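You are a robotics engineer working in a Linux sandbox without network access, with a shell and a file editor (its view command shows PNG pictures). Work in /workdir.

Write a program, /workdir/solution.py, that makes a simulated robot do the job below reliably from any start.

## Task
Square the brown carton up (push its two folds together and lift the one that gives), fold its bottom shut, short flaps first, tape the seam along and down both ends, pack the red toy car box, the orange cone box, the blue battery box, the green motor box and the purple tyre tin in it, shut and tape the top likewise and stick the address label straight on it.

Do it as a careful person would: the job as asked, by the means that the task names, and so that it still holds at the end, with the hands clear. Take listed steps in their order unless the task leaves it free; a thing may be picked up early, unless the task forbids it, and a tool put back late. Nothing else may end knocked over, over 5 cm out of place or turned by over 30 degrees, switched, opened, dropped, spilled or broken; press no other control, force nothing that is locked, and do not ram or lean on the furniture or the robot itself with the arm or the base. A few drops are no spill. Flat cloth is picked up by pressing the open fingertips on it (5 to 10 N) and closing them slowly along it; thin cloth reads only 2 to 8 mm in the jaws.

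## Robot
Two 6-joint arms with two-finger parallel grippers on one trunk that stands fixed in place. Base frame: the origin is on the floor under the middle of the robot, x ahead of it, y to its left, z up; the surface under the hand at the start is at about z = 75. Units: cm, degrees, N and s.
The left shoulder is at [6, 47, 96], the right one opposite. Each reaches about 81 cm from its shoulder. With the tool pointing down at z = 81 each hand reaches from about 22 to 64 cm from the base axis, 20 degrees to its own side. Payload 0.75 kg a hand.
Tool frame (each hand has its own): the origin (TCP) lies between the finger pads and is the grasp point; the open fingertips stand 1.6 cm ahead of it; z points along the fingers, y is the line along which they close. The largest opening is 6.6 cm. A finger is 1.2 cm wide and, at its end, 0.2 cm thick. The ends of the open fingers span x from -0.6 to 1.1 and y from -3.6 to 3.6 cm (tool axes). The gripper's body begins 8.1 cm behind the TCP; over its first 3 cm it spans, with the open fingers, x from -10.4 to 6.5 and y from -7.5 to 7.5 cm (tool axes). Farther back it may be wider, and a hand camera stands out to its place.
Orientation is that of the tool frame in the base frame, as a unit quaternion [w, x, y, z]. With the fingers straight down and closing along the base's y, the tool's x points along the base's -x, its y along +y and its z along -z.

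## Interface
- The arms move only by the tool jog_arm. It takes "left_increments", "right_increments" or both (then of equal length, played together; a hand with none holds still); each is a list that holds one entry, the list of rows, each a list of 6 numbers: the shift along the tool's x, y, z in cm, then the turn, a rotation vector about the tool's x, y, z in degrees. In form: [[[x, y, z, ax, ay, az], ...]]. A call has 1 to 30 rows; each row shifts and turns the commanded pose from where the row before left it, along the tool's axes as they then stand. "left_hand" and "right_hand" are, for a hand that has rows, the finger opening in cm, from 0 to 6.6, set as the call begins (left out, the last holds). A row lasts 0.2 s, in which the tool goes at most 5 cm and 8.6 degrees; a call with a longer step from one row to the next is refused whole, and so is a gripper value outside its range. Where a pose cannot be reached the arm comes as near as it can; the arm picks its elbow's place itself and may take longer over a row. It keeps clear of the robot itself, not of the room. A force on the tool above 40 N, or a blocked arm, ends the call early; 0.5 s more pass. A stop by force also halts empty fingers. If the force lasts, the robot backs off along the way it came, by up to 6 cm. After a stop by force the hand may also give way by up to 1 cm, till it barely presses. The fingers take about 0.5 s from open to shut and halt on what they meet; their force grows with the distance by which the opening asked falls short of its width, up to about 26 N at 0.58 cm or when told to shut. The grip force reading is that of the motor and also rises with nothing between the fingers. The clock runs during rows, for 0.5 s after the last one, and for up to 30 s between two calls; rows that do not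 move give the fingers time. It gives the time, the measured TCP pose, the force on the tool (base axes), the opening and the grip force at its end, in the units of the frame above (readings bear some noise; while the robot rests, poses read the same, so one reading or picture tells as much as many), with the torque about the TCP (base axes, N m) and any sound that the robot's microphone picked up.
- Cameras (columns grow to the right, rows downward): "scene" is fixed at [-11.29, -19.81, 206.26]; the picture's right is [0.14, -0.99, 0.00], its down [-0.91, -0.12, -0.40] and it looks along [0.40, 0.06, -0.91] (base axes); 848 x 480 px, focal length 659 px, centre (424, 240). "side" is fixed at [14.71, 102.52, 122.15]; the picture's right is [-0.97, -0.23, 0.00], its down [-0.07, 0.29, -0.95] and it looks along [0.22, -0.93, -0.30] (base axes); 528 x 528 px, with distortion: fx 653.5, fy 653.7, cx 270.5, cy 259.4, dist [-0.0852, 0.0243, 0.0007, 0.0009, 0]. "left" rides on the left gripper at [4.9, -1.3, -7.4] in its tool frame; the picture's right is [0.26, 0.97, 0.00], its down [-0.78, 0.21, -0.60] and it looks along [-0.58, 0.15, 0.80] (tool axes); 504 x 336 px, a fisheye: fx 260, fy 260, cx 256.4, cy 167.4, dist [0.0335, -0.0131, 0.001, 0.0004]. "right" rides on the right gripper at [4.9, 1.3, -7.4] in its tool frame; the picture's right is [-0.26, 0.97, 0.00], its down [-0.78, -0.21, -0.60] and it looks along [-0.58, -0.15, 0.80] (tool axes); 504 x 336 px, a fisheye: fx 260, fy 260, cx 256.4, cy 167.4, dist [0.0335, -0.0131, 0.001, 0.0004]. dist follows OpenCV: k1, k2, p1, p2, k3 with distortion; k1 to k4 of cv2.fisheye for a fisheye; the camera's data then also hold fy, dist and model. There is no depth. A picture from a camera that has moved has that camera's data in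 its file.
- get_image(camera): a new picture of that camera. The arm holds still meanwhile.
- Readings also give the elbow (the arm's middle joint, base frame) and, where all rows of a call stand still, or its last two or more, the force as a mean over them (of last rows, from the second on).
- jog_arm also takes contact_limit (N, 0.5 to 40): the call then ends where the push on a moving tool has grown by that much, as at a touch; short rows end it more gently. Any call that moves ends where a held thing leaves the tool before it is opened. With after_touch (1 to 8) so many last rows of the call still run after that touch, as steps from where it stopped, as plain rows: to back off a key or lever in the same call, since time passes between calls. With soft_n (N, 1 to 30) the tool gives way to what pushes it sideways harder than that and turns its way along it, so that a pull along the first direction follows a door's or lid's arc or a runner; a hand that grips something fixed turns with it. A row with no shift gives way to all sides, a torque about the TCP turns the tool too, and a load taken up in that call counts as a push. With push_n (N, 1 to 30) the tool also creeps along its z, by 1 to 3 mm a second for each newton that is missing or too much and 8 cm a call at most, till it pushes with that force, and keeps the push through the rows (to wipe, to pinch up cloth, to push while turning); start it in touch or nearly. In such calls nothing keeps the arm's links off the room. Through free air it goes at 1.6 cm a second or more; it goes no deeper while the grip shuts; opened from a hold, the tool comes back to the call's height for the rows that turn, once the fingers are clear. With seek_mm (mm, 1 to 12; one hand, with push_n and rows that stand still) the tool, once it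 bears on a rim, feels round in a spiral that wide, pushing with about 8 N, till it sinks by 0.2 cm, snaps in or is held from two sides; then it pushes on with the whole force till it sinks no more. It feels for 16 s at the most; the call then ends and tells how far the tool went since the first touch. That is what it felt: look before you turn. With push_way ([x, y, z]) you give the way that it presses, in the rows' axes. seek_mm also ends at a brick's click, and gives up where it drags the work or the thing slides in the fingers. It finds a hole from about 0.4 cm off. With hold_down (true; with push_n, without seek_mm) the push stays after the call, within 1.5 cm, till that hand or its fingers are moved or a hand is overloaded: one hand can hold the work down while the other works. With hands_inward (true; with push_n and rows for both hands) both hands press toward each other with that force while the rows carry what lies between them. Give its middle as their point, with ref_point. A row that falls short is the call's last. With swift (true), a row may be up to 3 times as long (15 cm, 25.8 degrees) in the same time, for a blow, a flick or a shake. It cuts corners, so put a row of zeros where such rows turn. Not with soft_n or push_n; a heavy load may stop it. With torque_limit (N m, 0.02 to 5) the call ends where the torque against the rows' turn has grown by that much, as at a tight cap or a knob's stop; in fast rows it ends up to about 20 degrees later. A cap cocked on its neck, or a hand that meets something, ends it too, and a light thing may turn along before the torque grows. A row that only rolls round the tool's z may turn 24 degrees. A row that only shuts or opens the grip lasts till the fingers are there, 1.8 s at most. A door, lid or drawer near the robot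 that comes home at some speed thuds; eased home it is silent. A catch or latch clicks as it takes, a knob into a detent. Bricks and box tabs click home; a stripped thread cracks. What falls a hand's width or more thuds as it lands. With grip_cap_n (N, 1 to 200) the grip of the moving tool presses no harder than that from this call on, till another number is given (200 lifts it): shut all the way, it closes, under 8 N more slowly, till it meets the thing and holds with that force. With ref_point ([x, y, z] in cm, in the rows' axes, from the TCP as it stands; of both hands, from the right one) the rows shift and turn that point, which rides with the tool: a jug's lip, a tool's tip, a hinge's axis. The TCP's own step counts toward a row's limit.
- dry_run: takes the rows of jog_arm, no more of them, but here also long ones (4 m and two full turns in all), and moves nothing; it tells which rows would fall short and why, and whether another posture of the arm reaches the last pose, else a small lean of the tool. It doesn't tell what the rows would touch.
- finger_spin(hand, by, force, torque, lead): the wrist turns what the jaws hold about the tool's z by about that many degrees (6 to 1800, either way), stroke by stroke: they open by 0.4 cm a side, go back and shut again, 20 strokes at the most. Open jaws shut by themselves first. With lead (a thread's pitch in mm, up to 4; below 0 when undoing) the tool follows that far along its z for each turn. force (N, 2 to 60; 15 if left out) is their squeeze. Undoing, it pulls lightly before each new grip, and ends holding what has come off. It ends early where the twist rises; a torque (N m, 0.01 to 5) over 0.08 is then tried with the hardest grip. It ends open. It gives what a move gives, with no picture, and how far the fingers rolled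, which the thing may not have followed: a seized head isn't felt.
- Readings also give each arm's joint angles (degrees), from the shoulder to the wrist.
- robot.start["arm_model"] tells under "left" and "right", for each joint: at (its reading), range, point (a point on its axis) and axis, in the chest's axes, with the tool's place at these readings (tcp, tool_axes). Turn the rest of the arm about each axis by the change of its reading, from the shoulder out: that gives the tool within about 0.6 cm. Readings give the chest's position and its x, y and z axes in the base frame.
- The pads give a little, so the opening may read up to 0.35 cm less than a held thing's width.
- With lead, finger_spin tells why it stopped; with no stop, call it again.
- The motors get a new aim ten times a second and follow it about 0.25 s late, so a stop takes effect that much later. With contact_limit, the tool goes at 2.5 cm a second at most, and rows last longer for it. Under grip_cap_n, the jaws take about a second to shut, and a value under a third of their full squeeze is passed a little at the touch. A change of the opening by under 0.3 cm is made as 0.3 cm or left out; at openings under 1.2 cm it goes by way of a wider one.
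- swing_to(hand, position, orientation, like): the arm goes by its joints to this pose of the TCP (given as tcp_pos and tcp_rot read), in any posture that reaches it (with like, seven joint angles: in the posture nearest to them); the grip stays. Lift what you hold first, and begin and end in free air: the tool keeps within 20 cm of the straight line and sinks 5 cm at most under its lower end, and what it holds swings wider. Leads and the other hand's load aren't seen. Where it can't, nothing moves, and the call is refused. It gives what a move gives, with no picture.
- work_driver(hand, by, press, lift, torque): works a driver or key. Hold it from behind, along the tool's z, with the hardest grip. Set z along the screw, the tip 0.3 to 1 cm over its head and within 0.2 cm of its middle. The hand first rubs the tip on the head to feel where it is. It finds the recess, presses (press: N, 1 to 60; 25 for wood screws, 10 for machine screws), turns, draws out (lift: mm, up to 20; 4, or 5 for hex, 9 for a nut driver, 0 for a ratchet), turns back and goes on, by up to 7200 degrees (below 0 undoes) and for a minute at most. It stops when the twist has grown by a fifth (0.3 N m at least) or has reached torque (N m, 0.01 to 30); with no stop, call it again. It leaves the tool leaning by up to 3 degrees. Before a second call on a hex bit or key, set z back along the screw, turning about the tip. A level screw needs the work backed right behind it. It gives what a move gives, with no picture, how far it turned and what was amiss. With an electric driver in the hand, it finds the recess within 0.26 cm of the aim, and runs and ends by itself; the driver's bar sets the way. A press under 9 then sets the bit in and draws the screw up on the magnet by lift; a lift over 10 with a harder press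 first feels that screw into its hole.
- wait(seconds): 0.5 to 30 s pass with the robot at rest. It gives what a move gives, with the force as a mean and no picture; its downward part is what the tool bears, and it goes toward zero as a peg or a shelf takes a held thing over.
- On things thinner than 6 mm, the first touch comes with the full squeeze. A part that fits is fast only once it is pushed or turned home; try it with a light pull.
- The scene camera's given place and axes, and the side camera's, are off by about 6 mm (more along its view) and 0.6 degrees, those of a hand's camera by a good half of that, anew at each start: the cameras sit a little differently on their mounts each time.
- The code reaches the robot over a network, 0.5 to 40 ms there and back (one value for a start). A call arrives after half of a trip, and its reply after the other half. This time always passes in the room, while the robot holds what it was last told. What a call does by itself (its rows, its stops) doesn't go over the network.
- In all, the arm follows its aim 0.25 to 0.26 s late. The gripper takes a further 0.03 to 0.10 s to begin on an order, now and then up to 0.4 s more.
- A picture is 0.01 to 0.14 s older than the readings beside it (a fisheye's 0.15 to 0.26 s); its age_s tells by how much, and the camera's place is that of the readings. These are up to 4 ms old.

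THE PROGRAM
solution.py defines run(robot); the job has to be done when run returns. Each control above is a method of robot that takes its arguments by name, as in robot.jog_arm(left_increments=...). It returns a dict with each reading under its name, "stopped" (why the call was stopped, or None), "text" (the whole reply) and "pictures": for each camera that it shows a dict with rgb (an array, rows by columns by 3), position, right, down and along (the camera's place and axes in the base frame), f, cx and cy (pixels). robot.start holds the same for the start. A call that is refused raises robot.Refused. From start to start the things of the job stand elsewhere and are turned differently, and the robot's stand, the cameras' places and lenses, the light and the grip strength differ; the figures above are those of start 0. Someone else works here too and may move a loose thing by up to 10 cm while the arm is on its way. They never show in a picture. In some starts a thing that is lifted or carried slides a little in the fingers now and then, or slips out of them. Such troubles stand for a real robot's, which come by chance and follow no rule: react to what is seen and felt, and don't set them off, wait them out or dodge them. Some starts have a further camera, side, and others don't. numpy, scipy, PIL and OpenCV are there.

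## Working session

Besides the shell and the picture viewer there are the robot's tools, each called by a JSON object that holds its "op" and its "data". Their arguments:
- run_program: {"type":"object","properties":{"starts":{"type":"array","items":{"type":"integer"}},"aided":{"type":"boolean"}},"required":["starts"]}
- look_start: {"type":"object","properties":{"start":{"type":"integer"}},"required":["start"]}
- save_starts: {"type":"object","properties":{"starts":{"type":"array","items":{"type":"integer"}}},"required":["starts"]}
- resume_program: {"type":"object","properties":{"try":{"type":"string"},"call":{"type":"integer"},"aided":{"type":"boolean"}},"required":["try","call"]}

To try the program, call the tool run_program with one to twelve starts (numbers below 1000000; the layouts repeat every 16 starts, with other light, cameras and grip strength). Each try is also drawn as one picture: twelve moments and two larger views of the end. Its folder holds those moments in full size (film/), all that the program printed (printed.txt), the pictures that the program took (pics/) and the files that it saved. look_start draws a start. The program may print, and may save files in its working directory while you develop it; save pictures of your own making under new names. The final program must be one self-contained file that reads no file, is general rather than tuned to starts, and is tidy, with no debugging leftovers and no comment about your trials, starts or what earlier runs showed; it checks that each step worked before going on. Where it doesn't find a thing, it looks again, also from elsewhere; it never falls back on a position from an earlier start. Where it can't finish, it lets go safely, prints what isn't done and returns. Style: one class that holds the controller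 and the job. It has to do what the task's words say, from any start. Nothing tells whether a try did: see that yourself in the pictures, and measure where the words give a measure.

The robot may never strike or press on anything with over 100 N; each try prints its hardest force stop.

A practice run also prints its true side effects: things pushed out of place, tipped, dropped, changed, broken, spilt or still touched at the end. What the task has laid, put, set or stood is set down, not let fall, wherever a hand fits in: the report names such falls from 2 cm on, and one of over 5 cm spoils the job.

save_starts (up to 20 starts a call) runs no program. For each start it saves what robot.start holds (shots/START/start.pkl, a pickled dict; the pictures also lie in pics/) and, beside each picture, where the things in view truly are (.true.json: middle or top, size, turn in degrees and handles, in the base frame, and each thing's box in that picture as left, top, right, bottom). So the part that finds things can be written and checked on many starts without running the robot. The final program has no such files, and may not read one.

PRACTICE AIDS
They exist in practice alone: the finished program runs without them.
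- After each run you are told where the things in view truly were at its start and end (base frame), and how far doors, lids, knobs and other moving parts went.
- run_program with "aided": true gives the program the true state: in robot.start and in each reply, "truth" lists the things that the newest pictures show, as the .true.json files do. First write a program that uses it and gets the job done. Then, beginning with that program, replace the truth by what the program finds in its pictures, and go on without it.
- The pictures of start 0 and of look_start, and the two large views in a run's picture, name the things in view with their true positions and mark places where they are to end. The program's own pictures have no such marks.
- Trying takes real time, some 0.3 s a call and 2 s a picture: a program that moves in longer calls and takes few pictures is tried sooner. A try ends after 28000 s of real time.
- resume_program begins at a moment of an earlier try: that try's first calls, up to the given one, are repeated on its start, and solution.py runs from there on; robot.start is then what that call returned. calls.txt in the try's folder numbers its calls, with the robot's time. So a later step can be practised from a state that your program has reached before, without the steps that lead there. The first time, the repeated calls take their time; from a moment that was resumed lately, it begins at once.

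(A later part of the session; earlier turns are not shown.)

```bash
cd /workdir && wc -l p/*.py && cat p/b && ls runs | tail -12
```

```text
  221 p/00_geo.py
  220 p/10_see.py
  214 p/20_move.py
  109 p/25_cal.py
  146 p/30_square.py
   82 p/33_carry.py
  106 p/35_flaps.py
  148 p/40_tape.py
  118 p/45_pack.py
   70 p/50_label.py
   42 p/90_run.py
   82 p/95_dev.py
   53 p/mock.py
   38 p/mockpatch.py
 1649 total
#!/bin/bash
# b [STEP] : build the dev solution
cd /workdir; cat p/[0-9][0-9]_*.py > solution.py; echo "VERBOSE = ${V:-1}" >> solution.py
[ -n "$1" ] && echo "STEP = $1" >> solution.py
python -m pyflakes solution.py 2>/dev/null | grep -v "STEP"; true
083_start11
084_start11
085_start11
086_start11
087_start0
087_start1
087_start2
087_start3
087_start4
087_start5
087_start6
087_start7
```

```bash
cd /workdir && cat p/00_geo.py p/10_see.py
```

```text
"""Squares a flat carton up, folds and tapes its bottom, packs it, shuts and tapes its top and labels it.

Lengths are in cm and angles in degrees. A pose is a pair of a position and a matrix whose columns are the axes.
"""
import cv2
import numpy as np
from scipy.optimize import least_squares, minimize
from scipy.spatial.transform import Rotation

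X, Y, Z = np.eye(3)
SIDE = {'left': 1, 'right': -1}
TABLE = 75.0


# ---------------------------------------------------------------- geometry

def vec(*values):
    return np.array(values, float)


def unit(v):
    return np.asarray(v, float) / np.linalg.norm(v)


def sin(angle):
    return np.sin(np.radians(angle))


def cos(angle):
    return np.cos(np.radians(angle))


def spin(vector):
    """The rotation that a rotation vector stands for."""
    return Rotation.from_rotvec(vector, degrees=True).as_matrix()


def turn(axis, angle):
    return spin(unit(axis) * angle)


def spin_of(axes):
    return Rotation.from_matrix(axes).as_rotvec(degrees=True)


def heading(v):
    return np.degrees(np.arctan2(v[1], v[0]))


def frame(z, y):
    """Axes with this z, and with y as near to the given one as can be."""
    z = unit(z)
    x = unit(np.cross(y, z))
    return np.column_stack([x, np.cross(z, x), z])


def pointing(azimuth, dip, roll=0):
    """Tool axes that point along an azimuth and dip under the level; at roll 0 the hand's camera is underneath."""
    return turn(Z, azimuth) @ frame([cos(dip), 0, -sin(dip)], Y) @ turn(Z, roll)


DOWN = pointing(0, 90)
WEDGE = pointing(0, 78, 90)


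def tip_at(point, axes, across=0.0):
    """The pose that puts the fingertips' middle, or a spot so far along the jaws' line, at the point."""
    return point - axes @ (TIP + across * Y), axes


def shifted(pose, by):
    return pose[0] + by, pose[1]


def pushing(pose, force):
    """The pose together with the force that the hand is to exert there."""
    return pose[0], pose[1], np.asarray(force, float)


def blend(a, b, t):
    force = sum(share * pose[2] for share, pose in ((1 - t, a), (t, b)) if len(pose) > 2) + np.zeros(3)
    return a[0] + (b[0] - a[0]) * t, a[1] @ spin(spin_of(a[1].T @ b[1]) * t), force


def block(low, high, pitch=1.5):
    """Points on the faces of a box."""
    lines = [np.linspace(a, b, int(np.ceil((b - a) / pitch)) + 1) for a, b in zip(low, high)]
    points = np.stack(np.meshgrid(*lines), -1).reshape(-1, 3)
    return points[(np.isclose(points, low) | np.isclose(points, high)).any(1)]


# ---------------------------------------------------------------- the arms

LIMITS = vec((-175, -104, 8, -175, 4, -175), (175, 70, 178, 175, 126, 175))
FRICTION = vec(0.14, 0.60, 0.43, 0.14, 0.22, 0.18)      # lag of each joint behind its command
FRICTION_PER_LOAD = vec(0, 0.06, 0, 0.1, 0, 0)
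SAG_PER_LOAD = vec(0, 0.2, 0.11, 0.48, 0.25, 0)
GIVE = vec(0.3, 0.3, 0.2, 0.8, 0.6, 3.3)                # how far each joint gives way to a torque of 1 N m
TIP = vec(0.25, 0, 1.6)                                 # the middle of the fingertips, in the tool's axes
BODY = [block((-3.3, -7.5, -10), (3.3, 7.5, -7.8)), block((3.5, -2.9, -9), (6.4, 2.9, -6.8)),
        block((-10.8, -2.2, -14), (-6, 2.2, -10)), block((-3, -3, -23), (3, 3, -10))]


def hand_parts(pose, opening):
    """Points on each of the fingers, the gripper's rail, its camera, its motor and the wrist."""
    fingers = [[(0.25 + x * (0.85 + 0.3 * back), y * (opening / 2 + outer * (0.2 + 0.42 * back)), 1.6 - back)
                for back in range(9) for x in (-1, 0, 1) for outer in (0, 1)] for y in (-1, 1)]
    return [part @ pose[1].T + pose[0] for part in fingers + BODY]


def hand_points(pose, opening=6.6):
    return np.vstack(hand_parts(pose, opening))


def shoulder(hand):
    return vec(6, 47 * SIDE[hand], 96)


def links(hand, q):
    """The tool's pose at these joint angles, and each joint's point and axis."""
    sign, base = -SIDE[hand], shoulder(hand)
    out = vec(cos(sign * q[0]), sin(sign * q[0]), 0)
    across = vec(-out[1], out[0], 0)
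    elbow = base + 30.59 * (out * sin(q[1] + 11.2) + Z * cos(q[1] + 11.2))
    fore = out * sin(q[1] + q[2]) + Z * cos(q[1] + q[2])
    wrist = elbow + 30 * fore
    bend = turn(fore, sign * q[3]) @ across
    z = turn(bend, q[4]) @ fore
    pose = wrist + 20 * z, frame(z, turn(z, sign * q[5]) @ bend)
    return (pose, np.array([base, base, elbow, wrist, wrist, wrist]),
            np.array([sign * Z, across, across, sign * fore, bend, sign * z]))


def forward(hand, q):
    return links(hand, q)[0]


def inverse(hand, pose):
    """The joint angles that give this pose, or None where it is too far off."""
    (point, axes), sign = pose[:2], -SIDE[hand]
    z, y = axes[:, 2], axes[:, 1]
    reach = point - 20 * z - shoulder(hand)
    span = np.linalg.norm(reach)
    if not 5 < span < 60.5:
        return None
    out = unit(reach * (1, 1, 0))
    across = vec(-out[1], out[0], 0)
    upper = np.degrees(np.arctan2(reach @ out, reach[2]) - np.arccos((30.59 ** 2 + span ** 2 - 900) / (61.18 * span)))
    fore = (reach - 30.59 * (out * sin(upper) + Z * cos(upper))) / 30
    under = np.cross(across, fore)
    roll = heading((z @ under, z @ across))
    bend = across * cos(roll) - under * sin(roll)
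    return vec(sign * heading(out), upper - 11.2, heading((fore[2], fore @ out)) % 360 - upper + 11.2, sign * roll,
               np.degrees(np.arccos(np.clip(z @ fore, -1, 1))), sign * heading((bend @ y, np.cross(bend, y) @ z)))


def leeway(hand, pose, offset=0):
    """How far the nearest joint is from its limit at this pose; negative where the pose is out of reach."""
    q = inverse(hand, pose)
    return -99.0 if q is None else np.min((q - offset - LIMITS) * ((1,), (-1,)))


def easiest(hand, poses):
    """The first of the poses that is well within the joints' limits, or else the one that is most so."""
    return max(poses, key=lambda pose: min(leeway(hand, pose), 15))


def aloft(roll):
    """A pose in which the right hand is high enough to turn the tape gun round."""
    return forward('right', vec(10, -5, 75, 0, 110, roll))


def lead(hand, q, way, forces=()):
    """What the joints' commands must be ahead by, against friction and weight and to exert forces at points of the tool."""
    (point, axes), points, pins = links(hand, q)

    def torques(where, force):
        return (np.cross(where - points, force / 100) * pins).sum(1)

    load = sum(torques(middle, -9.81 * mass * Z) * (np.arange(6) < count)
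               for middle, mass, count in (((points[1] + points[2]) / 2, 0.9, 2), ((points[2] + points[3]) / 2, 0.8, 3),
                                           (point - 10 * axes[:, 2], 0.9, 6)))
    return ((FRICTION + FRICTION_PER_LOAD * np.abs(load)) * way - SAG_PER_LOAD * load
            + GIVE * sum(torques(point + axes @ where, force) for where, force in forces))


# ---------------------------------------------------------------- cameras

def pixel(camera, points):
    """Where points fall in a camera's picture."""
    local = (np.asarray(points, float) - camera['position']) @ camera['axes']
    k = camera.get('dist')
    if camera.get('model') == 'fisheye':
        radius = np.hypot(local[..., 0], local[..., 1]) + 1e-9
        angle = np.arctan2(radius, local[..., 2])
        bent = angle * (1 + k[0] * angle ** 2 + k[1] * angle ** 4 + k[2] * angle ** 6 + k[3] * angle ** 8)
        flat = local[..., :2] * (np.where(angle < 1.4, bent, 9) / radius)[..., None]
    else:
        flat = local[..., :2] / np.maximum(local[..., 2:], 1)
        if k is not None:
            square = (flat ** 2).sum(-1, keepdims=True)
            flat = flat * (1 + k[0] * square + k[1] * square ** 2)
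    return flat * (camera['f'], camera.get('fy', camera['f'])) + (camera['cx'], camera['cy'])


def nudged(camera, error):
    """The camera moved by three lengths and turned by three angles, along and about its own axes."""
    return {**camera, 'position': camera['position'] + camera['axes'] @ error[:3],
            'axes': camera['axes'] @ spin(error[3:])}


def grid(middle, axes, half, scale):
    """Points on a rectangle, scale to a cm: columns run along the first axis, rows along the second."""
    a, b = np.meshgrid(*[np.arange(-round(h * scale), round(h * scale) + 1) / scale for h in half])
    return middle + a[..., None] * axes[:, 0] + b[..., None] * axes[:, 1]


def sample(camera, points, image=None):
    """The picture's colours, or those of an image like it, at a grid of points."""
    at = pixel(camera, points).astype('float32')
    return cv2.remap(camera['rgb'] if image is None else image, at[..., 0], at[..., 1], cv2.INTER_LINEAR)


def cast(camera, points, origin, normal=Z):
    """Where the camera's rays through the points meet a plane whose normal points toward it."""
    rays = points - camera['position']
    return camera['position'] + rays * (((origin - camera['position']) @ normal) / np.minimum(rays @ normal, -0.5))[..., None]


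# ---------------------------------------------------------------- colours and outlines

WOOD = vec(1.116, 1, 0.719)                             # the table's colour, which serves as a white balance
COLOURS = {'red': (0, 18, 0.42, 9), 'orange': (40, 19, 0.55, 9), 'blue': (-108, 25, 0.35, 9),
           'green': (145, 35, 0.3, 9), 'purple': (-62, 25, 0.35, 9), 'brown': (46, 13, 0.2, 0.7),
           'amber': (21, 38, 0.55, 9),
           'grey': (-127, 45, 0.07, 0.3), 'yellow': (75, 22, 0.17, 0.7)}    # hue, its leeway, least and most chroma


def balance(views):
    """What a camera's colours must be multiplied by, going by the bare wood in its pictures."""
    plane = grid(vec(48, -5, TABLE), np.eye(3), (20, 60), 1)
    logs = np.log(np.vstack([sample(seen, plane, cv2.blur(seen['rgb'], (3, 3))).reshape(-1, 3) for seen in views]) + 0.5)
    ratios = logs[logs[:, 1] > 3.7] - logs[logs[:, 1] > 3.7, 1:2]
    ratios = ratios[(np.abs(ratios - np.log(WOOD)) < (0.25, 1, 0.2)).all(1)]
    wood = np.percentile(ratios, 20, axis=0)
    for _ in range(8):
        wood = np.median(ratios[np.abs(ratios[:, 0] - wood[0]) < 0.04], axis=0)
    return WOOD / np.exp(wood)


def tint(rgb, gains):
    """Hue, chroma and the brightness beside that of wood and card; glare changes neither of the first two."""
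    red, green, blue = cv2.split(cv2.GaussianBlur((rgb * gains).astype('float32'), (0, 0), 0.7))
    hue, chroma = heading((red - green, green - blue)), np.hypot(red - green, green - blue)
    light = (red + green + blue) / 3 + 2
    level = np.percentile(np.append(light[(np.abs(hue - 60) < 22) & (chroma > 0.2 * light) & (light > 30)], 90), 65)
    return hue, chroma / np.minimum(light, level), light / level


def likeness(seen, colour):
    """From 1 for the colour down to -1 for another; greys, as of the robot or of print, hardly count."""
    hue, chroma, light = seen['tint']
    if colour == 'white':
        depth = np.minimum((light - 1.2) / 0.35, (0.2 - chroma / light) / 0.06)
    else:
        middle, slack, least, most = COLOURS[colour]
        depth = np.minimum((slack - np.abs((hue - middle + 180) % 360 - 180)) / 6,
                           np.minimum(chroma - least, most - chroma) / (0.25 * least))
    other = np.interp(chroma / np.maximum(light, 1) ** 2, (0.15, 0.25), (0.25, 1))
    return ((np.clip(0.5 + depth / 2, 0, 1) * (1 + other) - other) * seen['clear']).astype('float32')


def unhidden(seen, solids):
    """1 for the pixels that none of the convex solids covers, else 0."""
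    mask = np.ones(seen['rgb'].shape[:2], 'uint8')
    for points in solids:
        cv2.fillConvexPoly(mask, cv2.convexHull(np.round(pixel(seen, points)).astype('int32')), 0)
    return mask


def corners(low, high):
    return block(low, high, 1000)


def slab(length, width, low, high):
    return corners((-length / 2, -width / 2, low), (length / 2, width / 2, high))


def drum(radius, low, high):
    return np.array([(radius * cos(a), radius * sin(a), z) for a in range(0, 360, 20) for z in (low, high)])


def spot(place):
    """The pose on the table that a place, which is x, y and a heading, stands for."""
    return vec(place[0], place[1], TABLE), turn(Z, place[2])


def within(place, points):
    """Points given in the axes of a place, in the base's."""
    middle, axes = spot(place)
    return middle + np.asarray(points, float) @ axes.T


def outline(camera, solids, plane):
    """How much of each cell of a grid the convex solids cover, as the camera sees them."""
    mask, cell = np.zeros(plane.shape[:2], 'uint8'), np.array([plane[0, 1], plane[1, 0]]) - plane[0, 0]
    normal = unit(np.cross(*cell))
    for points in solids:
        flat = (cast(camera, points, plane[0, 0], normal) - plane[0, 0]) @ cell.T / (cell[0] @ cell[0])
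        cv2.fillConvexPoly(mask, cv2.convexHull(np.round(flat * 16).astype('int32')), 255, cv2.LINE_AA, 4)
    return mask.astype('float32') / 255


def rim(mask, width):
    return cv2.dilate(mask, np.ones((2 * width + 1,) * 2, 'uint8')) - mask


def search(seen, colour, solids, middle, reach, headings, scale=3):
    """The place within reach of the middle where the solids best cover a patch of the colour."""
    points = np.vstack(solids)
    height, radius = TABLE + points[:, 2].mean(), np.ceil(np.linalg.norm(np.ptp(points, axis=0)) * 0.7 + 2)
    middle, reach = vec(*middle[:2], height), np.broadcast_to(reach, 2)
    weights = sample(seen, grid(middle, np.eye(3), reach + radius, scale), likeness(seen, colour))
    plane, best = grid(middle, np.eye(3), (radius, radius), scale), []
    for angle in headings:
        mask = outline(seen, [within((*middle[:2], angle), points) for points in solids], plane)
        _, score, _, at = cv2.minMaxLoc(cv2.matchTemplate(weights, mask - 0.7 * rim(mask, scale), cv2.TM_CCORR))
        best.append((score, *(middle[:2] + vec(*at) / scale - reach), angle))
    return vec(*max(best)[1:])


def fit(views, colour, model, guess, steps, scale=6):
    """Adjusts the figures that shape and place a model's solids till their outline covers the colour in all views.

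    Gives the figures, a score in square cm, and the share of the outline that shows the colour in the best view.
    """
    points, layers = np.vstack(model(guess)), []
    middle = (points.min(0) + points.max(0)) / 2
    for seen in views:
        axes = frame(seen['position'] - middle, seen['axes'][:, 1])
        flat = (cast(seen, points, middle, axes[:, 2]) - middle) @ axes
        plane = grid(middle, axes, np.minimum(np.abs(flat).max(0)[:2] + 4, 45), scale)
        layers.append((seen, plane, sample(seen, plane, likeness(seen, colour))))

    def cost(change):
        shapes = model(guess + change * steps)
        return 0.02 * change @ change - sum(np.vdot(outline(seen, shapes, plane), weights)
                                            for seen, plane, weights in layers) / scale ** 2

    change = np.zeros(len(guess))
    for size in (1, -0.5, 0.25):
        simplex = change + size * np.vstack([0 * change, np.eye(len(change))])
        change = minimize(cost, change, method='Nelder-Mead',
                          options={'initial_simplex': simplex, 'xatol': 0.03, 'fatol': 1}).x
    figures = guess + change * steps
    masks = [(outline(seen, model(figures), plane), weights) for seen, plane, weights in layers]
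    return figures, -cost(change), max(np.vdot(mask, weights > 0) / (max(np.vdot(mask, weights != 0), mask.sum() / 2) + 1)
                                       for mask, weights in masks)


def match(views, looks, around, reach, turned):
    """Like fit, for the place of a thing with these looks that is within reach of a place and turned by so much at most."""
    colour, solids = looks
    headings = around[2] + np.linspace(-turned, turned, 2 * round(turned / 7) + 1)
    return max((fit(views, colour, lambda at: [within(at, points) for points in solids],
                    search(seen, colour, solids, around, reach, headings), vec(0.5, 0.5, 4)) for seen in views),
               key=lambda result: result[1])


def apart(a, b):
    return np.linalg.norm(a[:2] - b[:2])


# ---------------------------------------------------------------- the things

GOODS = {'red box': (8.5, 4.0, 3.6), 'orange box': (7.0, 4.2, 3.2), 'blue box': (6.0, 3.1, 3.6),
         'green box': (5.0, 3.6, 3.0), 'purple tin': (4.9, 4.9, 3.6)}
SLOTS = {'red box': (2.8, 2.4), 'orange box': (-2.8, 3.15), 'blue box': (2.6, 3.6),      # along the seam and across it
         'green box': (2.6, -3.6), 'purple tin': (-2.8, -3.7)}
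LOOKS = {'carton': ('brown', [slab(25.4, 37.2, 0.2, 0.8)]),      # colour, and the solids that have it
         'tray': ('grey', [slab(23, 24, 0.2, 1.1)]),
         'label': ('white', [slab(11.4, 7.6, 7.48, 7.52)]),
         'tape gun': ('red', [drum(3.7, 5.3, 5.4), corners((-19.3, -4.0, 1.8), (-6.1, -2.0, 4.0))]),
         **{name: (name.split()[0], [drum(length / 2, 0.2, 0.2 + height) if length == width
                                     else slab(length, width, 0.2, 0.2 + height)])
            for name, (length, width, height) in GOODS.items()}}
BULK = {'platform': [corners((-42, -62, 0), (17.5, 62, 8.3))],   # solids to keep clear of, if not those above
        'table': [corners((42, -70, 0), (90, 70, 12)), corners((49, -70, 0), (90, 70, 27)), corners((29, 28, 0), (90, 70, 15))],
        'label': [slab(11.4, 7.6, 0, 7.6), slab(12, 12, 0, 7.6) + 2.6 * X],
        'tape gun': [slab(10.8, 6, 0, 5.5), slab(6, 10.8, 0, 5.5), slab(8.8, 8.8, 0, 5.5),
                     corners((-19.5, -4.2, 0), (0, -1.8, 4.2)), corners((-8.5, -4, 0), (0, 1.5, 1)),
                     corners((0, -7.2, 0), (11.8, 0, 5.5))]}
MARKS = {'carton': [((x, y, z), (2, 2)) for x in (-12.5, 12.5) for y, z in ((18.4, 0.7), (-18.4, 0.9), (3.6, 1))]
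                   + [((x, 3.6, 1.1), (2.3, 2)) for x in (-5, 5)],      # level patches to recognise, and half sizes
         'tray': [((x, y, 0.9), (2, 2)) for x in (-11, 11) for y in (-11.5, 11.5)],
         'label': [((x, 0, 7.5), (2.5, 3.4)) for x in (-3, 3)],
         'tape gun': [((0, 0, 5.4), (4, 4))],
         **{name: [((0, 0, 0.4 + height), vec(length, width) * (0.35 if length == width else 0.45))]
            for name, (length, width, height) in GOODS.items()}}

GUN_GRASP, GUN_MIDDLE, ROLLER = vec(-8.4, -3, 3.4), vec(0, -1, 2.9), vec(10.5, -5.7, 2.9)      # in the gun's axes
GUN = [drum(5.3, 0.5, 5.3), LOOKS['tape gun'][1][1],                                         # roll, handle and tape
       np.array([(x, y, z) for x, y in ((5, 1.3), (9.4, -6.6), (9.8, -6.8)) for z in (0.5, 5.3)])]

UPRIGHT = np.eye(3)                                     # the carton's own x runs along its seam, z to its upper end
LYING = np.column_stack([Y, -Z, -X])
OPEN, SHUT = (0, 0, 0, 0), (90, 90, 90, 90)             # angles of an end's far, near, left and right flap
RIM = 4.65                                              # from the carton's middle to its short flaps' hinges


def panels(axes, upper, lower, square=90):
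    """The walls and flaps of the carton with these axes, about its middle."""
    sheets = []
    for index, (out, apart, half, high) in enumerate(((X, 11.3, 7.5, RIM), (-X, 11.3, 7.5, RIM),
                                                      (Y, 7.8, 11, 5.1), (-Y, 7.8, 11, 5.1))):
        hinges = [out * apart + np.outer((-half, half), np.cross(Z, out)) + end * high * Z for end in (1, -1)]
        sheets.append(np.vstack(hinges))
        for hinge, end, angle in zip(hinges, (1, -1), (upper[index], lower[index])):
            sheets.append(np.vstack([hinge, hinge + 7.65 * (end * Z * cos(angle) - out * sin(angle))]))
    shear = np.column_stack([X, vec(cos(square), sin(square), 0), Z])
    return np.array(sheets) @ (axes @ shear).T


def resting(sheets):
    return sheets - sheets[..., 2].min() * Z


def recognise(reference, seen, middle, axes, half, reach, scale=5):
    """The pixel at which a level patch of the reference picture shows in another picture, or None."""
    distance = np.linalg.norm(middle - seen['position'])
    if distance > 65 or not np.all(np.abs(pixel(seen, middle) / (seen['cx'], seen['cy']) - 1) < 1):
        return None
    pattern = sample(reference, grid(middle, axes, half, scale))
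    scores = cv2.matchTemplate(sample(seen, grid(middle, axes, np.add(half, reach), scale)),
                               cv2.GaussianBlur(pattern, (0, 0), distance / 100), cv2.TM_CCOEFF_NORMED)
    _, best, _, (column, row) = cv2.minMaxLoc(scores)
    if best < 0.72 or not (0 < row < scores.shape[0] - 1 and 0 < column < scores.shape[1] - 1):
        return None
    at = [index + (a - c) / (2 * (a - 2 * b + c) - 1e-6)
          for index, (a, b, c) in ((column, scores[row, column - 1:column + 2]), (row, scores[row - 1:row + 2, column]))]
    return pixel(seen, middle + axes[:, :2] @ (at - (vec(*scores.shape[::-1]) - 1) / 2) / scale)
```

```bash
cd /workdir && cat p/20_move.py p/25_cal.py
```

```text
class Packer:
    """Controls the robot and does the job."""

    def __init__(self, robot):
        self.robot, self.last = robot, robot.start
        self.offset = {hand: np.zeros(6) for hand in SIDE}       # true joint angles less their readings
        self.camera_error = {name: np.zeros(6) for name in ('scene', *SIDE)}
        self.way = {hand: np.zeros(6) for hand in SIDE}          # the way in which each joint last went
        self.aim, self.sent, self.mount = {}, {}, {}
        self.load = {hand: np.zeros((0, 3)) for hand in SIDE}    # points on what a hand holds, in its axes
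        self.weight = {hand: [] for hand in SIDE}                # where and with what force it bears that
        self.contact = dict.fromkeys(SIDE, TIP)                  # where it exerts forces
        self.held = {}                                           # what a hand holds, and how to put it down
        self.place = {'platform': np.zeros(3)}
        self.looks, self.gun_home = dict(LOOKS), None
        self.gains = {name: np.ones(3) for name in self.camera_error}
        for hand in SIDE:
            point, axes = self.aim[hand] = self.pose(hand)
            seen = robot.start['pictures'][hand]
            self.mount[hand] = (axes.T @ (seen['position'] - point),
                                axes.T @ np.column_stack([seen['right'], seen['down'], seen['along']]))
            self.rebase(hand)

    # ------------------------------------------------------------ moving

    def reading(self, hand):
        return np.delete(np.array(self.last[hand + '_joint angles'], float), 2)

    def pose(self, hand):
        return forward(hand, self.reading(hand) + self.offset[hand])

    def tip(self, hand, across=0.0):
        """Where the fingertips' middle is, or a spot so far along the jaws' line."""
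        point, axes = self.pose(hand)
        return point + axes @ (TIP + across * Y)

    def lag(self, hand):
        """How far the hand is from where it was sent."""
        return self.pose(hand)[0] - self.aim[hand][0]

    def opening(self, hand):
        return self.last[hand + '_opening']

    def rebase(self, hand):
        """Takes the hand to be free, so that the next move makes up for what it is off by."""
        q = self.reading(hand)
        self.sent[hand] = forward(hand, q + lead(hand, q, self.way[hand], self.weight[hand]))

    def plan(self, hand, poses):
        """For each pose the joints' ways and the command that gets the hand there."""
        steps, before, way = [], inverse(hand, self.aim[hand]), self.way[hand]
        for pose in poses:
            q = inverse(hand, pose)
            if leeway(hand, pose, self.offset[hand]) < 1 or np.abs(q - before).max() > 90:
                raise RuntimeError(f'the {hand} hand cannot reach {np.round(pose[0])}')
            way, before = np.clip(way + (q - before) / 0.1, -1, 1), q
            q = q - self.offset[hand]
            forces = [*self.weight[hand], (self.contact[hand], pose[2])]
            steps.append((pose, way, forward(hand, q + lead(hand, q, way, forces))))
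        return steps

    def go(self, left=None, right=None, step=3.0, angle=7.0, touching=(), **options):
        """Moves the hands together along straight lines through their poses; tells whether nothing stopped them.

        Hands that push, or are touching something, keep their command, and so go on pressing.
        """
        routes = {hand: route if isinstance(route, list) else [route]
                  for hand, route in (('left', left), ('right', right)) if route is not None}
        tracks = {hand: [self.aim[hand]] for hand in routes}
        for index in range(max(map(len, routes.values()))):
            legs = {hand: (tracks[hand][-1], route[min(index, len(route) - 1)]) for hand, route in routes.items()}
            count = 1 + int(max(max(np.linalg.norm(b[0] - a[0]) / step, np.linalg.norm(spin_of(a[1].T @ b[1])) / angle,
                                    np.linalg.norm(blend(a, b, 1)[2] - blend(a, b, 0)[2]) / 3)
                                for a, b in legs.values()) - 1e-6)
            for hand, (a, b) in legs.items():
                tracks[hand] += [blend(a, b, (i + 1) / count) for i in range(count)]
        plans = {hand: self.plan(hand, track[1:]) for hand, track in tracks.items()}
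        rows = {hand: [] for hand in plans}
        for steps in zip(*plans.values()):
            legs = {hand: (self.sent[hand], command) for hand, (_, _, command) in zip(plans, steps)}
            count = 1 + int(max(max(np.linalg.norm(b[0] - a[0]) / 4.9, np.linalg.norm(spin_of(a[1].T @ b[1])) / 8.5)
                                for a, b in legs.values()))
            if len(next(iter(rows.values()))) + count > 30 and not self.send(rows, options):
                return False
            for hand, state in zip(plans, steps):
                poses = [blend(*legs[hand], i / count) for i in range(count + 1)]
                rows[hand] += [np.r_[a[1].T @ (b[0] - a[0]), spin_of(a[1].T @ b[1])].tolist() for a, b in zip(poses, poses[1:])]
                self.aim[hand], self.way[hand], self.sent[hand] = state
        if not self.send(rows, options):
            return False
        for hand in plans:
            if hand not in touching and not self.aim[hand][2].any():
                self.rebase(hand)
        return True

    def send(self, rows, options):
        """Plays the rows and empties them."""
        self.last = self.robot.jog_arm(**{hand + '_increments': [list(rows[hand])] for hand in rows}, **options)
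        stopped = self.last['stopped'] or any(np.linalg.norm(self.lag(hand)) > 9 for hand in rows)
        for hand in rows:
            rows[hand].clear()
            if stopped:
                self.aim[hand] = self.pose(hand)
                self.rebase(hand)
        return not stopped

    def move(self, left=None, right=None, **options):
        """Like go, for moves that nothing should stop."""
        if not self.go(left, right, **options):
            raise RuntimeError('an arm was stopped on its way')

    def grip(self, hand, opening, rows=4, **options):
        self.move(**{hand: [self.aim[hand]] * rows, hand + '_hand': opening}, **options)

    def touch(self, hand, pose, way=-Z, most=3.0, needed=True, firm=0.5):
        """Feels from a pose along a way till the hand is held back; tells how far from the pose that is."""
        for depth in np.arange(0.6, most, 0.5):
            self.move(**{hand: shifted(pose, depth * way)}, step=0.5, touching=[hand])
            if -self.lag(hand) @ way > firm:
                return (self.pose(hand)[0] - pose[0]) @ way
        if needed:
            raise RuntimeError(f'the {hand} hand feels nothing at {np.round(pose[0])}')
        return most

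    def gaps(self, points, ignored=()):
        """For each solid around, how far each point lies outside it in x, y and z."""
        for name in self.place.keys() - set(ignored):
            middle, axes = spot(self.place[name])
            local = (points - middle) @ axes
            for solid in BULK.get(name) or [np.vstack(self.looks[name][1])]:
                yield np.maximum(solid.min(0) - (0, 0, 99) - local, local - solid.max(0))

    def room(self, points, *ignored):
        """The least distance from the points to the things around; negative where they are inside one."""
        return min((np.linalg.norm(np.maximum(gap, 0), axis=1) + np.minimum(gap.max(1), 0)).min()
                   for gap in self.gaps(points, ignored))

    def deficit(self, hand, pose):
        """How much higher the hand and its load would have to be to pass clear over everything."""
        points = np.vstack([hand_points(pose), self.load[hand] @ pose[1].T + pose[0]])
        return 2 + max(np.max(-gap[gap[:, :2].max(1) < 1.5, 2], initial=TABLE - points[:, 2].min())
                       for gap in self.gaps(points))

    def route(self, hand, goal):
        """Poses that take the hand to the goal by its joints, raised where something is in the way."""
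        if leeway(hand, goal) < 0:
            raise RuntimeError(f'the {hand} hand cannot reach {np.round(goal[0])}')
        start = self.aim[hand]
        ends = [shifted(pose, max(0, self.deficit(hand, pose)) * Z) for pose in (start, goal)]
        a, b = [inverse(hand, high if leeway(hand, high) > 0 else low) for high, low in zip(ends, (start, goal))]
        fine = [forward(hand, q) for q in np.linspace(a, b, 40)]
        cost = np.cumsum([0] + [max(np.linalg.norm(v[0] - u[0]) / 4.0, np.linalg.norm(spin_of(u[1].T @ v[1])) / 7.0,
                                    np.abs(b - a).max() / 39 / 10.0) for u, v in zip(fine, fine[1:])])
        share = np.interp(np.linspace(0, cost[-1], int(cost[-1]) + 2), cost, np.linspace(0, 1, 40))
        poses = [forward(hand, a + (b - a) * t) for t in share]
        need = np.maximum([self.deficit(hand, pose) for pose in poses], 0)
        index = np.arange(len(need))
        lift = np.maximum((need - 1.5 * np.abs(index - index[:, None])).max(1), 0)
        return [shifted(pose, up * Z) for pose, up in zip(poses, lift)] + [goal]

    def travel(self, left=None, right=None, **options):
        """Takes hands through free air to poses that can be come down on."""
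        goals = {'left': left, 'right': right}
        self.move(**{hand: self.route(hand, goal) for hand, goal in goals.items() if goal is not None},
                  step=4.5, angle=8.0, **options)

    def park(self, *hands):
        """Draws the hands, or both, back over the robot's own platform, out of the scene camera's view."""
        self.travel(**{hand: (vec(8, 29 * SIDE[hand], 104), pointing(-90 * SIDE[hand], 80)) for hand in hands or SIDE})

    # ------------------------------------------------------------ taking pictures

    def look(self, name):
        """A new picture, with the camera's true place."""
        if name in SIDE:
            self.last = self.robot.wait(seconds=0.5)
        seen = dict(self.robot.get_image(camera=name)['pictures'][name], name=name)
        seen['told'] = np.array(seen['position'], float), np.column_stack([seen['right'], seen['down'], seen['along']])
        seen['tint'] = tint(seen['rgb'], self.gains[name])
        seen['readings'] = {hand: self.reading(hand) for hand in SIDE}
        seen = self.placed(seen, self.offset, self.camera_error)
        parts = []
        for hand in SIDE:
            pose, joints, _ = links(hand, self.reading(hand) + self.offset[hand])
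            if name == hand:
                parts += hand_parts(pose, self.opening(hand))[:2]
            elif name == 'scene':
                ball = drum(4, -3, 3)
                parts += hand_parts(pose, self.opening(hand)) + [np.vstack([joints[i] + ball, joints[i + 1] + ball]) for i in (1, 2)]
        return {**seen, 'clear': unhidden(seen, parts)}

    def placed(self, seen, offset, camera_error):
        """The picture with the place that its camera has, given these errors of the joints and the cameras."""
        name, (point, axes) = seen['name'], seen['told']
        if name in SIDE:
            tool, tool_axes = forward(name, seen['readings'][name] + offset[name])
            point, axes = tool + tool_axes @ self.mount[name][0], tool_axes @ self.mount[name][1]
        return nudged({**seen, 'position': point, 'axes': axes}, camera_error[name])

    def viewpoint(self, hand, target, axes, distance):
        """The pose with these axes in which the hand's camera sees the target beyond the fingers."""
        return target - axes @ (distance * unit([-0.4, 0.1 * SIDE[hand], 0.91]) + self.mount[hand][0]), axes


    def vantage(self, hand, target, toward, distance):
        """A free pose in which the hand's camera sees the target from as near to a direction as can be."""
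        poses = [self.viewpoint(hand, target, pointing(azimuth, dip, roll), distance)
                 for azimuth in range(-180, 180, 15) for dip in (30, 45, 60, 75) for roll in range(-135, 136, 45)]
        for pose in sorted(poses, key=lambda pose: -(pose[0] + pose[1] @ self.mount[hand][0]) @ toward):
            if leeway(hand, pose) > 15 and self.deficit(hand, pose) <= 0:
                return pose
        raise RuntimeError(f'the {hand} hand cannot look at {np.round(target)}')
    # ------------------------------------------------------------ finding things

    def find(self, name, views, reach=12, turned=20):
        """Looks for a thing around its place in these pictures; tells whether it shows there."""
        place, _, share = match(views, self.looks[name], self.place[name], reach, turned)
        if share > 0.5:
            self.place[name] = place
        return share > 0.5

    def seek(self, name, views, reach=12, turned=20):
        """Finds a thing in these pictures, or else farther off and from elsewhere; gives the pictures that showed it."""
        for toward in ((0, 0, 1), (-1, 0, 1), (0, 1, 1), (0, -1, 1), None):
            if self.find(name, views, reach, turned):
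                return views
            if toward is None:
                raise RuntimeError(f'the {name} is not to be seen')
            hand, reach, turned = 'left' if self.place[name][1] > -5 else 'right', np.maximum(reach, 20), max(turned, 45)
            self.park()
            views = [self.look('scene')]
            self.travel(**{hand: self.vantage(hand, spot(self.place[name])[0], unit(toward), 45), hand + '_hand': 6.6})
            views.append(self.look(hand))

    def confirm(self, name):
        """Makes sure from above that a thing has not been moved since it was found."""
        views, before = [self.look('scene')], self.place[name]
        colour, solids = self.looks[name]
        place, score, _ = match(views, self.looks[name], before, 12, 14)
        gain = score - fit(views, colour, lambda at: [within(at, points) for points in solids], before, vec(0.01, 0.01, 0.05))[1]
        self.say('confirm', apart(place, before), gain, cams=())
        if apart(place, before) > 1.5 and gain > 40:
            self.place[name] = place
            raise RuntimeError(f'the {name} has been moved')

    def take_stock(self, overview):
        """Finds the table's edge and the things of the job."""
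        plane = grid(vec(35, -5, TABLE), np.eye(3), (22, 55), 4)
        wood = np.percentile(sample(overview, plane, likeness(overview, 'yellow')), 75, axis=0)
        self.place['table'] = vec(plane[0, np.argmin(np.cumsum(wood - 0.3)), 0], 0, 0)
        for name, middle, reach, turned in (('carton', (45, -15), (20, 30), 45), ('purple tin', (42, 10), (24, 35), 0),
                                            ('label', (55, 5), (22, 35), 40), ('tape gun', (48, -48), (20, 22), 50)):
            self.place[name] = vec(*middle, 0)
            self.seek(name, [overview], reach, turned)
        for name in GOODS:
            self.place[name] = self.place['purple tin']
            self.seek(name, [overview], 22, 90)
        self.place['tray'] = np.mean([self.place[name] for name in GOODS], axis=0) * (1, 1, 0)
        self.seek('tray', [overview], 8, 90)

    def get_bearings(self):
        """Finds the things, and learns where the hands and the cameras truly are."""
        for _ in range(3):
            self.park()
            self.gains['scene'] = balance([self.look('scene')])
            overview, views = self.look('scene'), []
            self.take_stock(overview)
            for hand, share, tilts in (
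                    ('left', 0.3, ((0, 40, -120), (-60, 60, 0), (-120, 40, -120), (30, 40, 120), (-90, 40, 120), (0, 60, -60))),
                    ('right', 0.7, ((60, 60, 0), (90, 60, -60), (0, 45, 120), (-30, 60, -120), (120, 40, 120), (90, 40, -120)))):
                target = spot((1 - share) * self.place['tray'] + share * self.place['carton'])[0]
                for tilt in tilts:
                    pose = self.viewpoint(hand, target, pointing(*tilt), 34)
                    if leeway(hand, pose) > 4 and self.deficit(hand, pose) < 0:
                        self.travel(**{hand: pose})
                        views.append(self.look(hand))
                self.gains[hand] = balance([seen for seen in views if seen['name'] == hand])
                self.park(hand)
            if self.calibrate(overview, views):
                return self.take_stock(self.look('scene'))
        raise RuntimeError('the cameras do not agree')

    def calibrate(self, overview, views):
        """Finds the errors of joints and cameras that make the views agree with the overview; tells whether they do."""
        spreads = np.r_[[1.2, 0.6, 0.8, 2.5, 1.6, 0.8] * 2, [0.5, 0.5, 0.8, 0.5, 0.5, 0.5], [0.3] * 12]
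        marks = [(pixel(overview, within(self.place[name], point)), within(self.place[name], point), name, half)
                 for name in MARKS for point, half in MARKS[name]]
        first = np.array([mark[1] for mark in marks])

        def arranged(errors):
            parts = (errors * spreads).reshape(5, 6)
            offset, camera_error = dict(zip(SIDE, parts)), dict(zip(('scene', *SIDE), parts[2:]))
            scene, *hands = [self.placed(seen, offset, camera_error) for seen in (overview, *views)]
            rays = (first - overview['position']) @ overview['axes'] @ scene['axes'].T
            return offset, camera_error, scene, hands, cast(scene, scene['position'] + rays, first)

        def misses(errors):
            *_, hands, points = arranged(errors)
            return np.vstack([pixel(seen, points[list(found)]) - np.reshape(list(found.values()), (-1, 2))
                              for seen, found in zip(hands, sightings)])

        def residuals(errors):
            miss = misses(errors) / tolerance
            square = (miss ** 2).sum(1, keepdims=True) + 1e-9
            return np.append(2 * miss * np.sqrt(np.log1p(square) / square), errors)

        errors = np.zeros(len(spreads))
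        for reach, tolerances in ((6, (12, 4)), (2, (2,)), (1, (1.5,))):
            _, _, scene, hands, points = arranged(errors)
            sightings = [{index: at for index, (point, (_, _, name, half)) in enumerate(zip(points, marks))
                          if (at := recognise(scene, seen, point, turn(Z, self.place[name][2]), half, reach)) is not None}
                         for seen in hands]
            for tolerance in tolerances:
                errors = least_squares(residuals, errors, ftol=1e-4).x
        self.offset, self.camera_error = arranged(errors)[:2]
        for hand in SIDE:
            self.aim[hand] = self.pose(hand)
        owners = np.repeat([seen['name'] for seen in views], [len(found) for found in sightings])
        good = np.linalg.norm(misses(errors), axis=1) < 2
        return all(good[owners == hand].sum() >= max(12, 0.6 * (owners == hand).sum()) for hand in SIDE)
```

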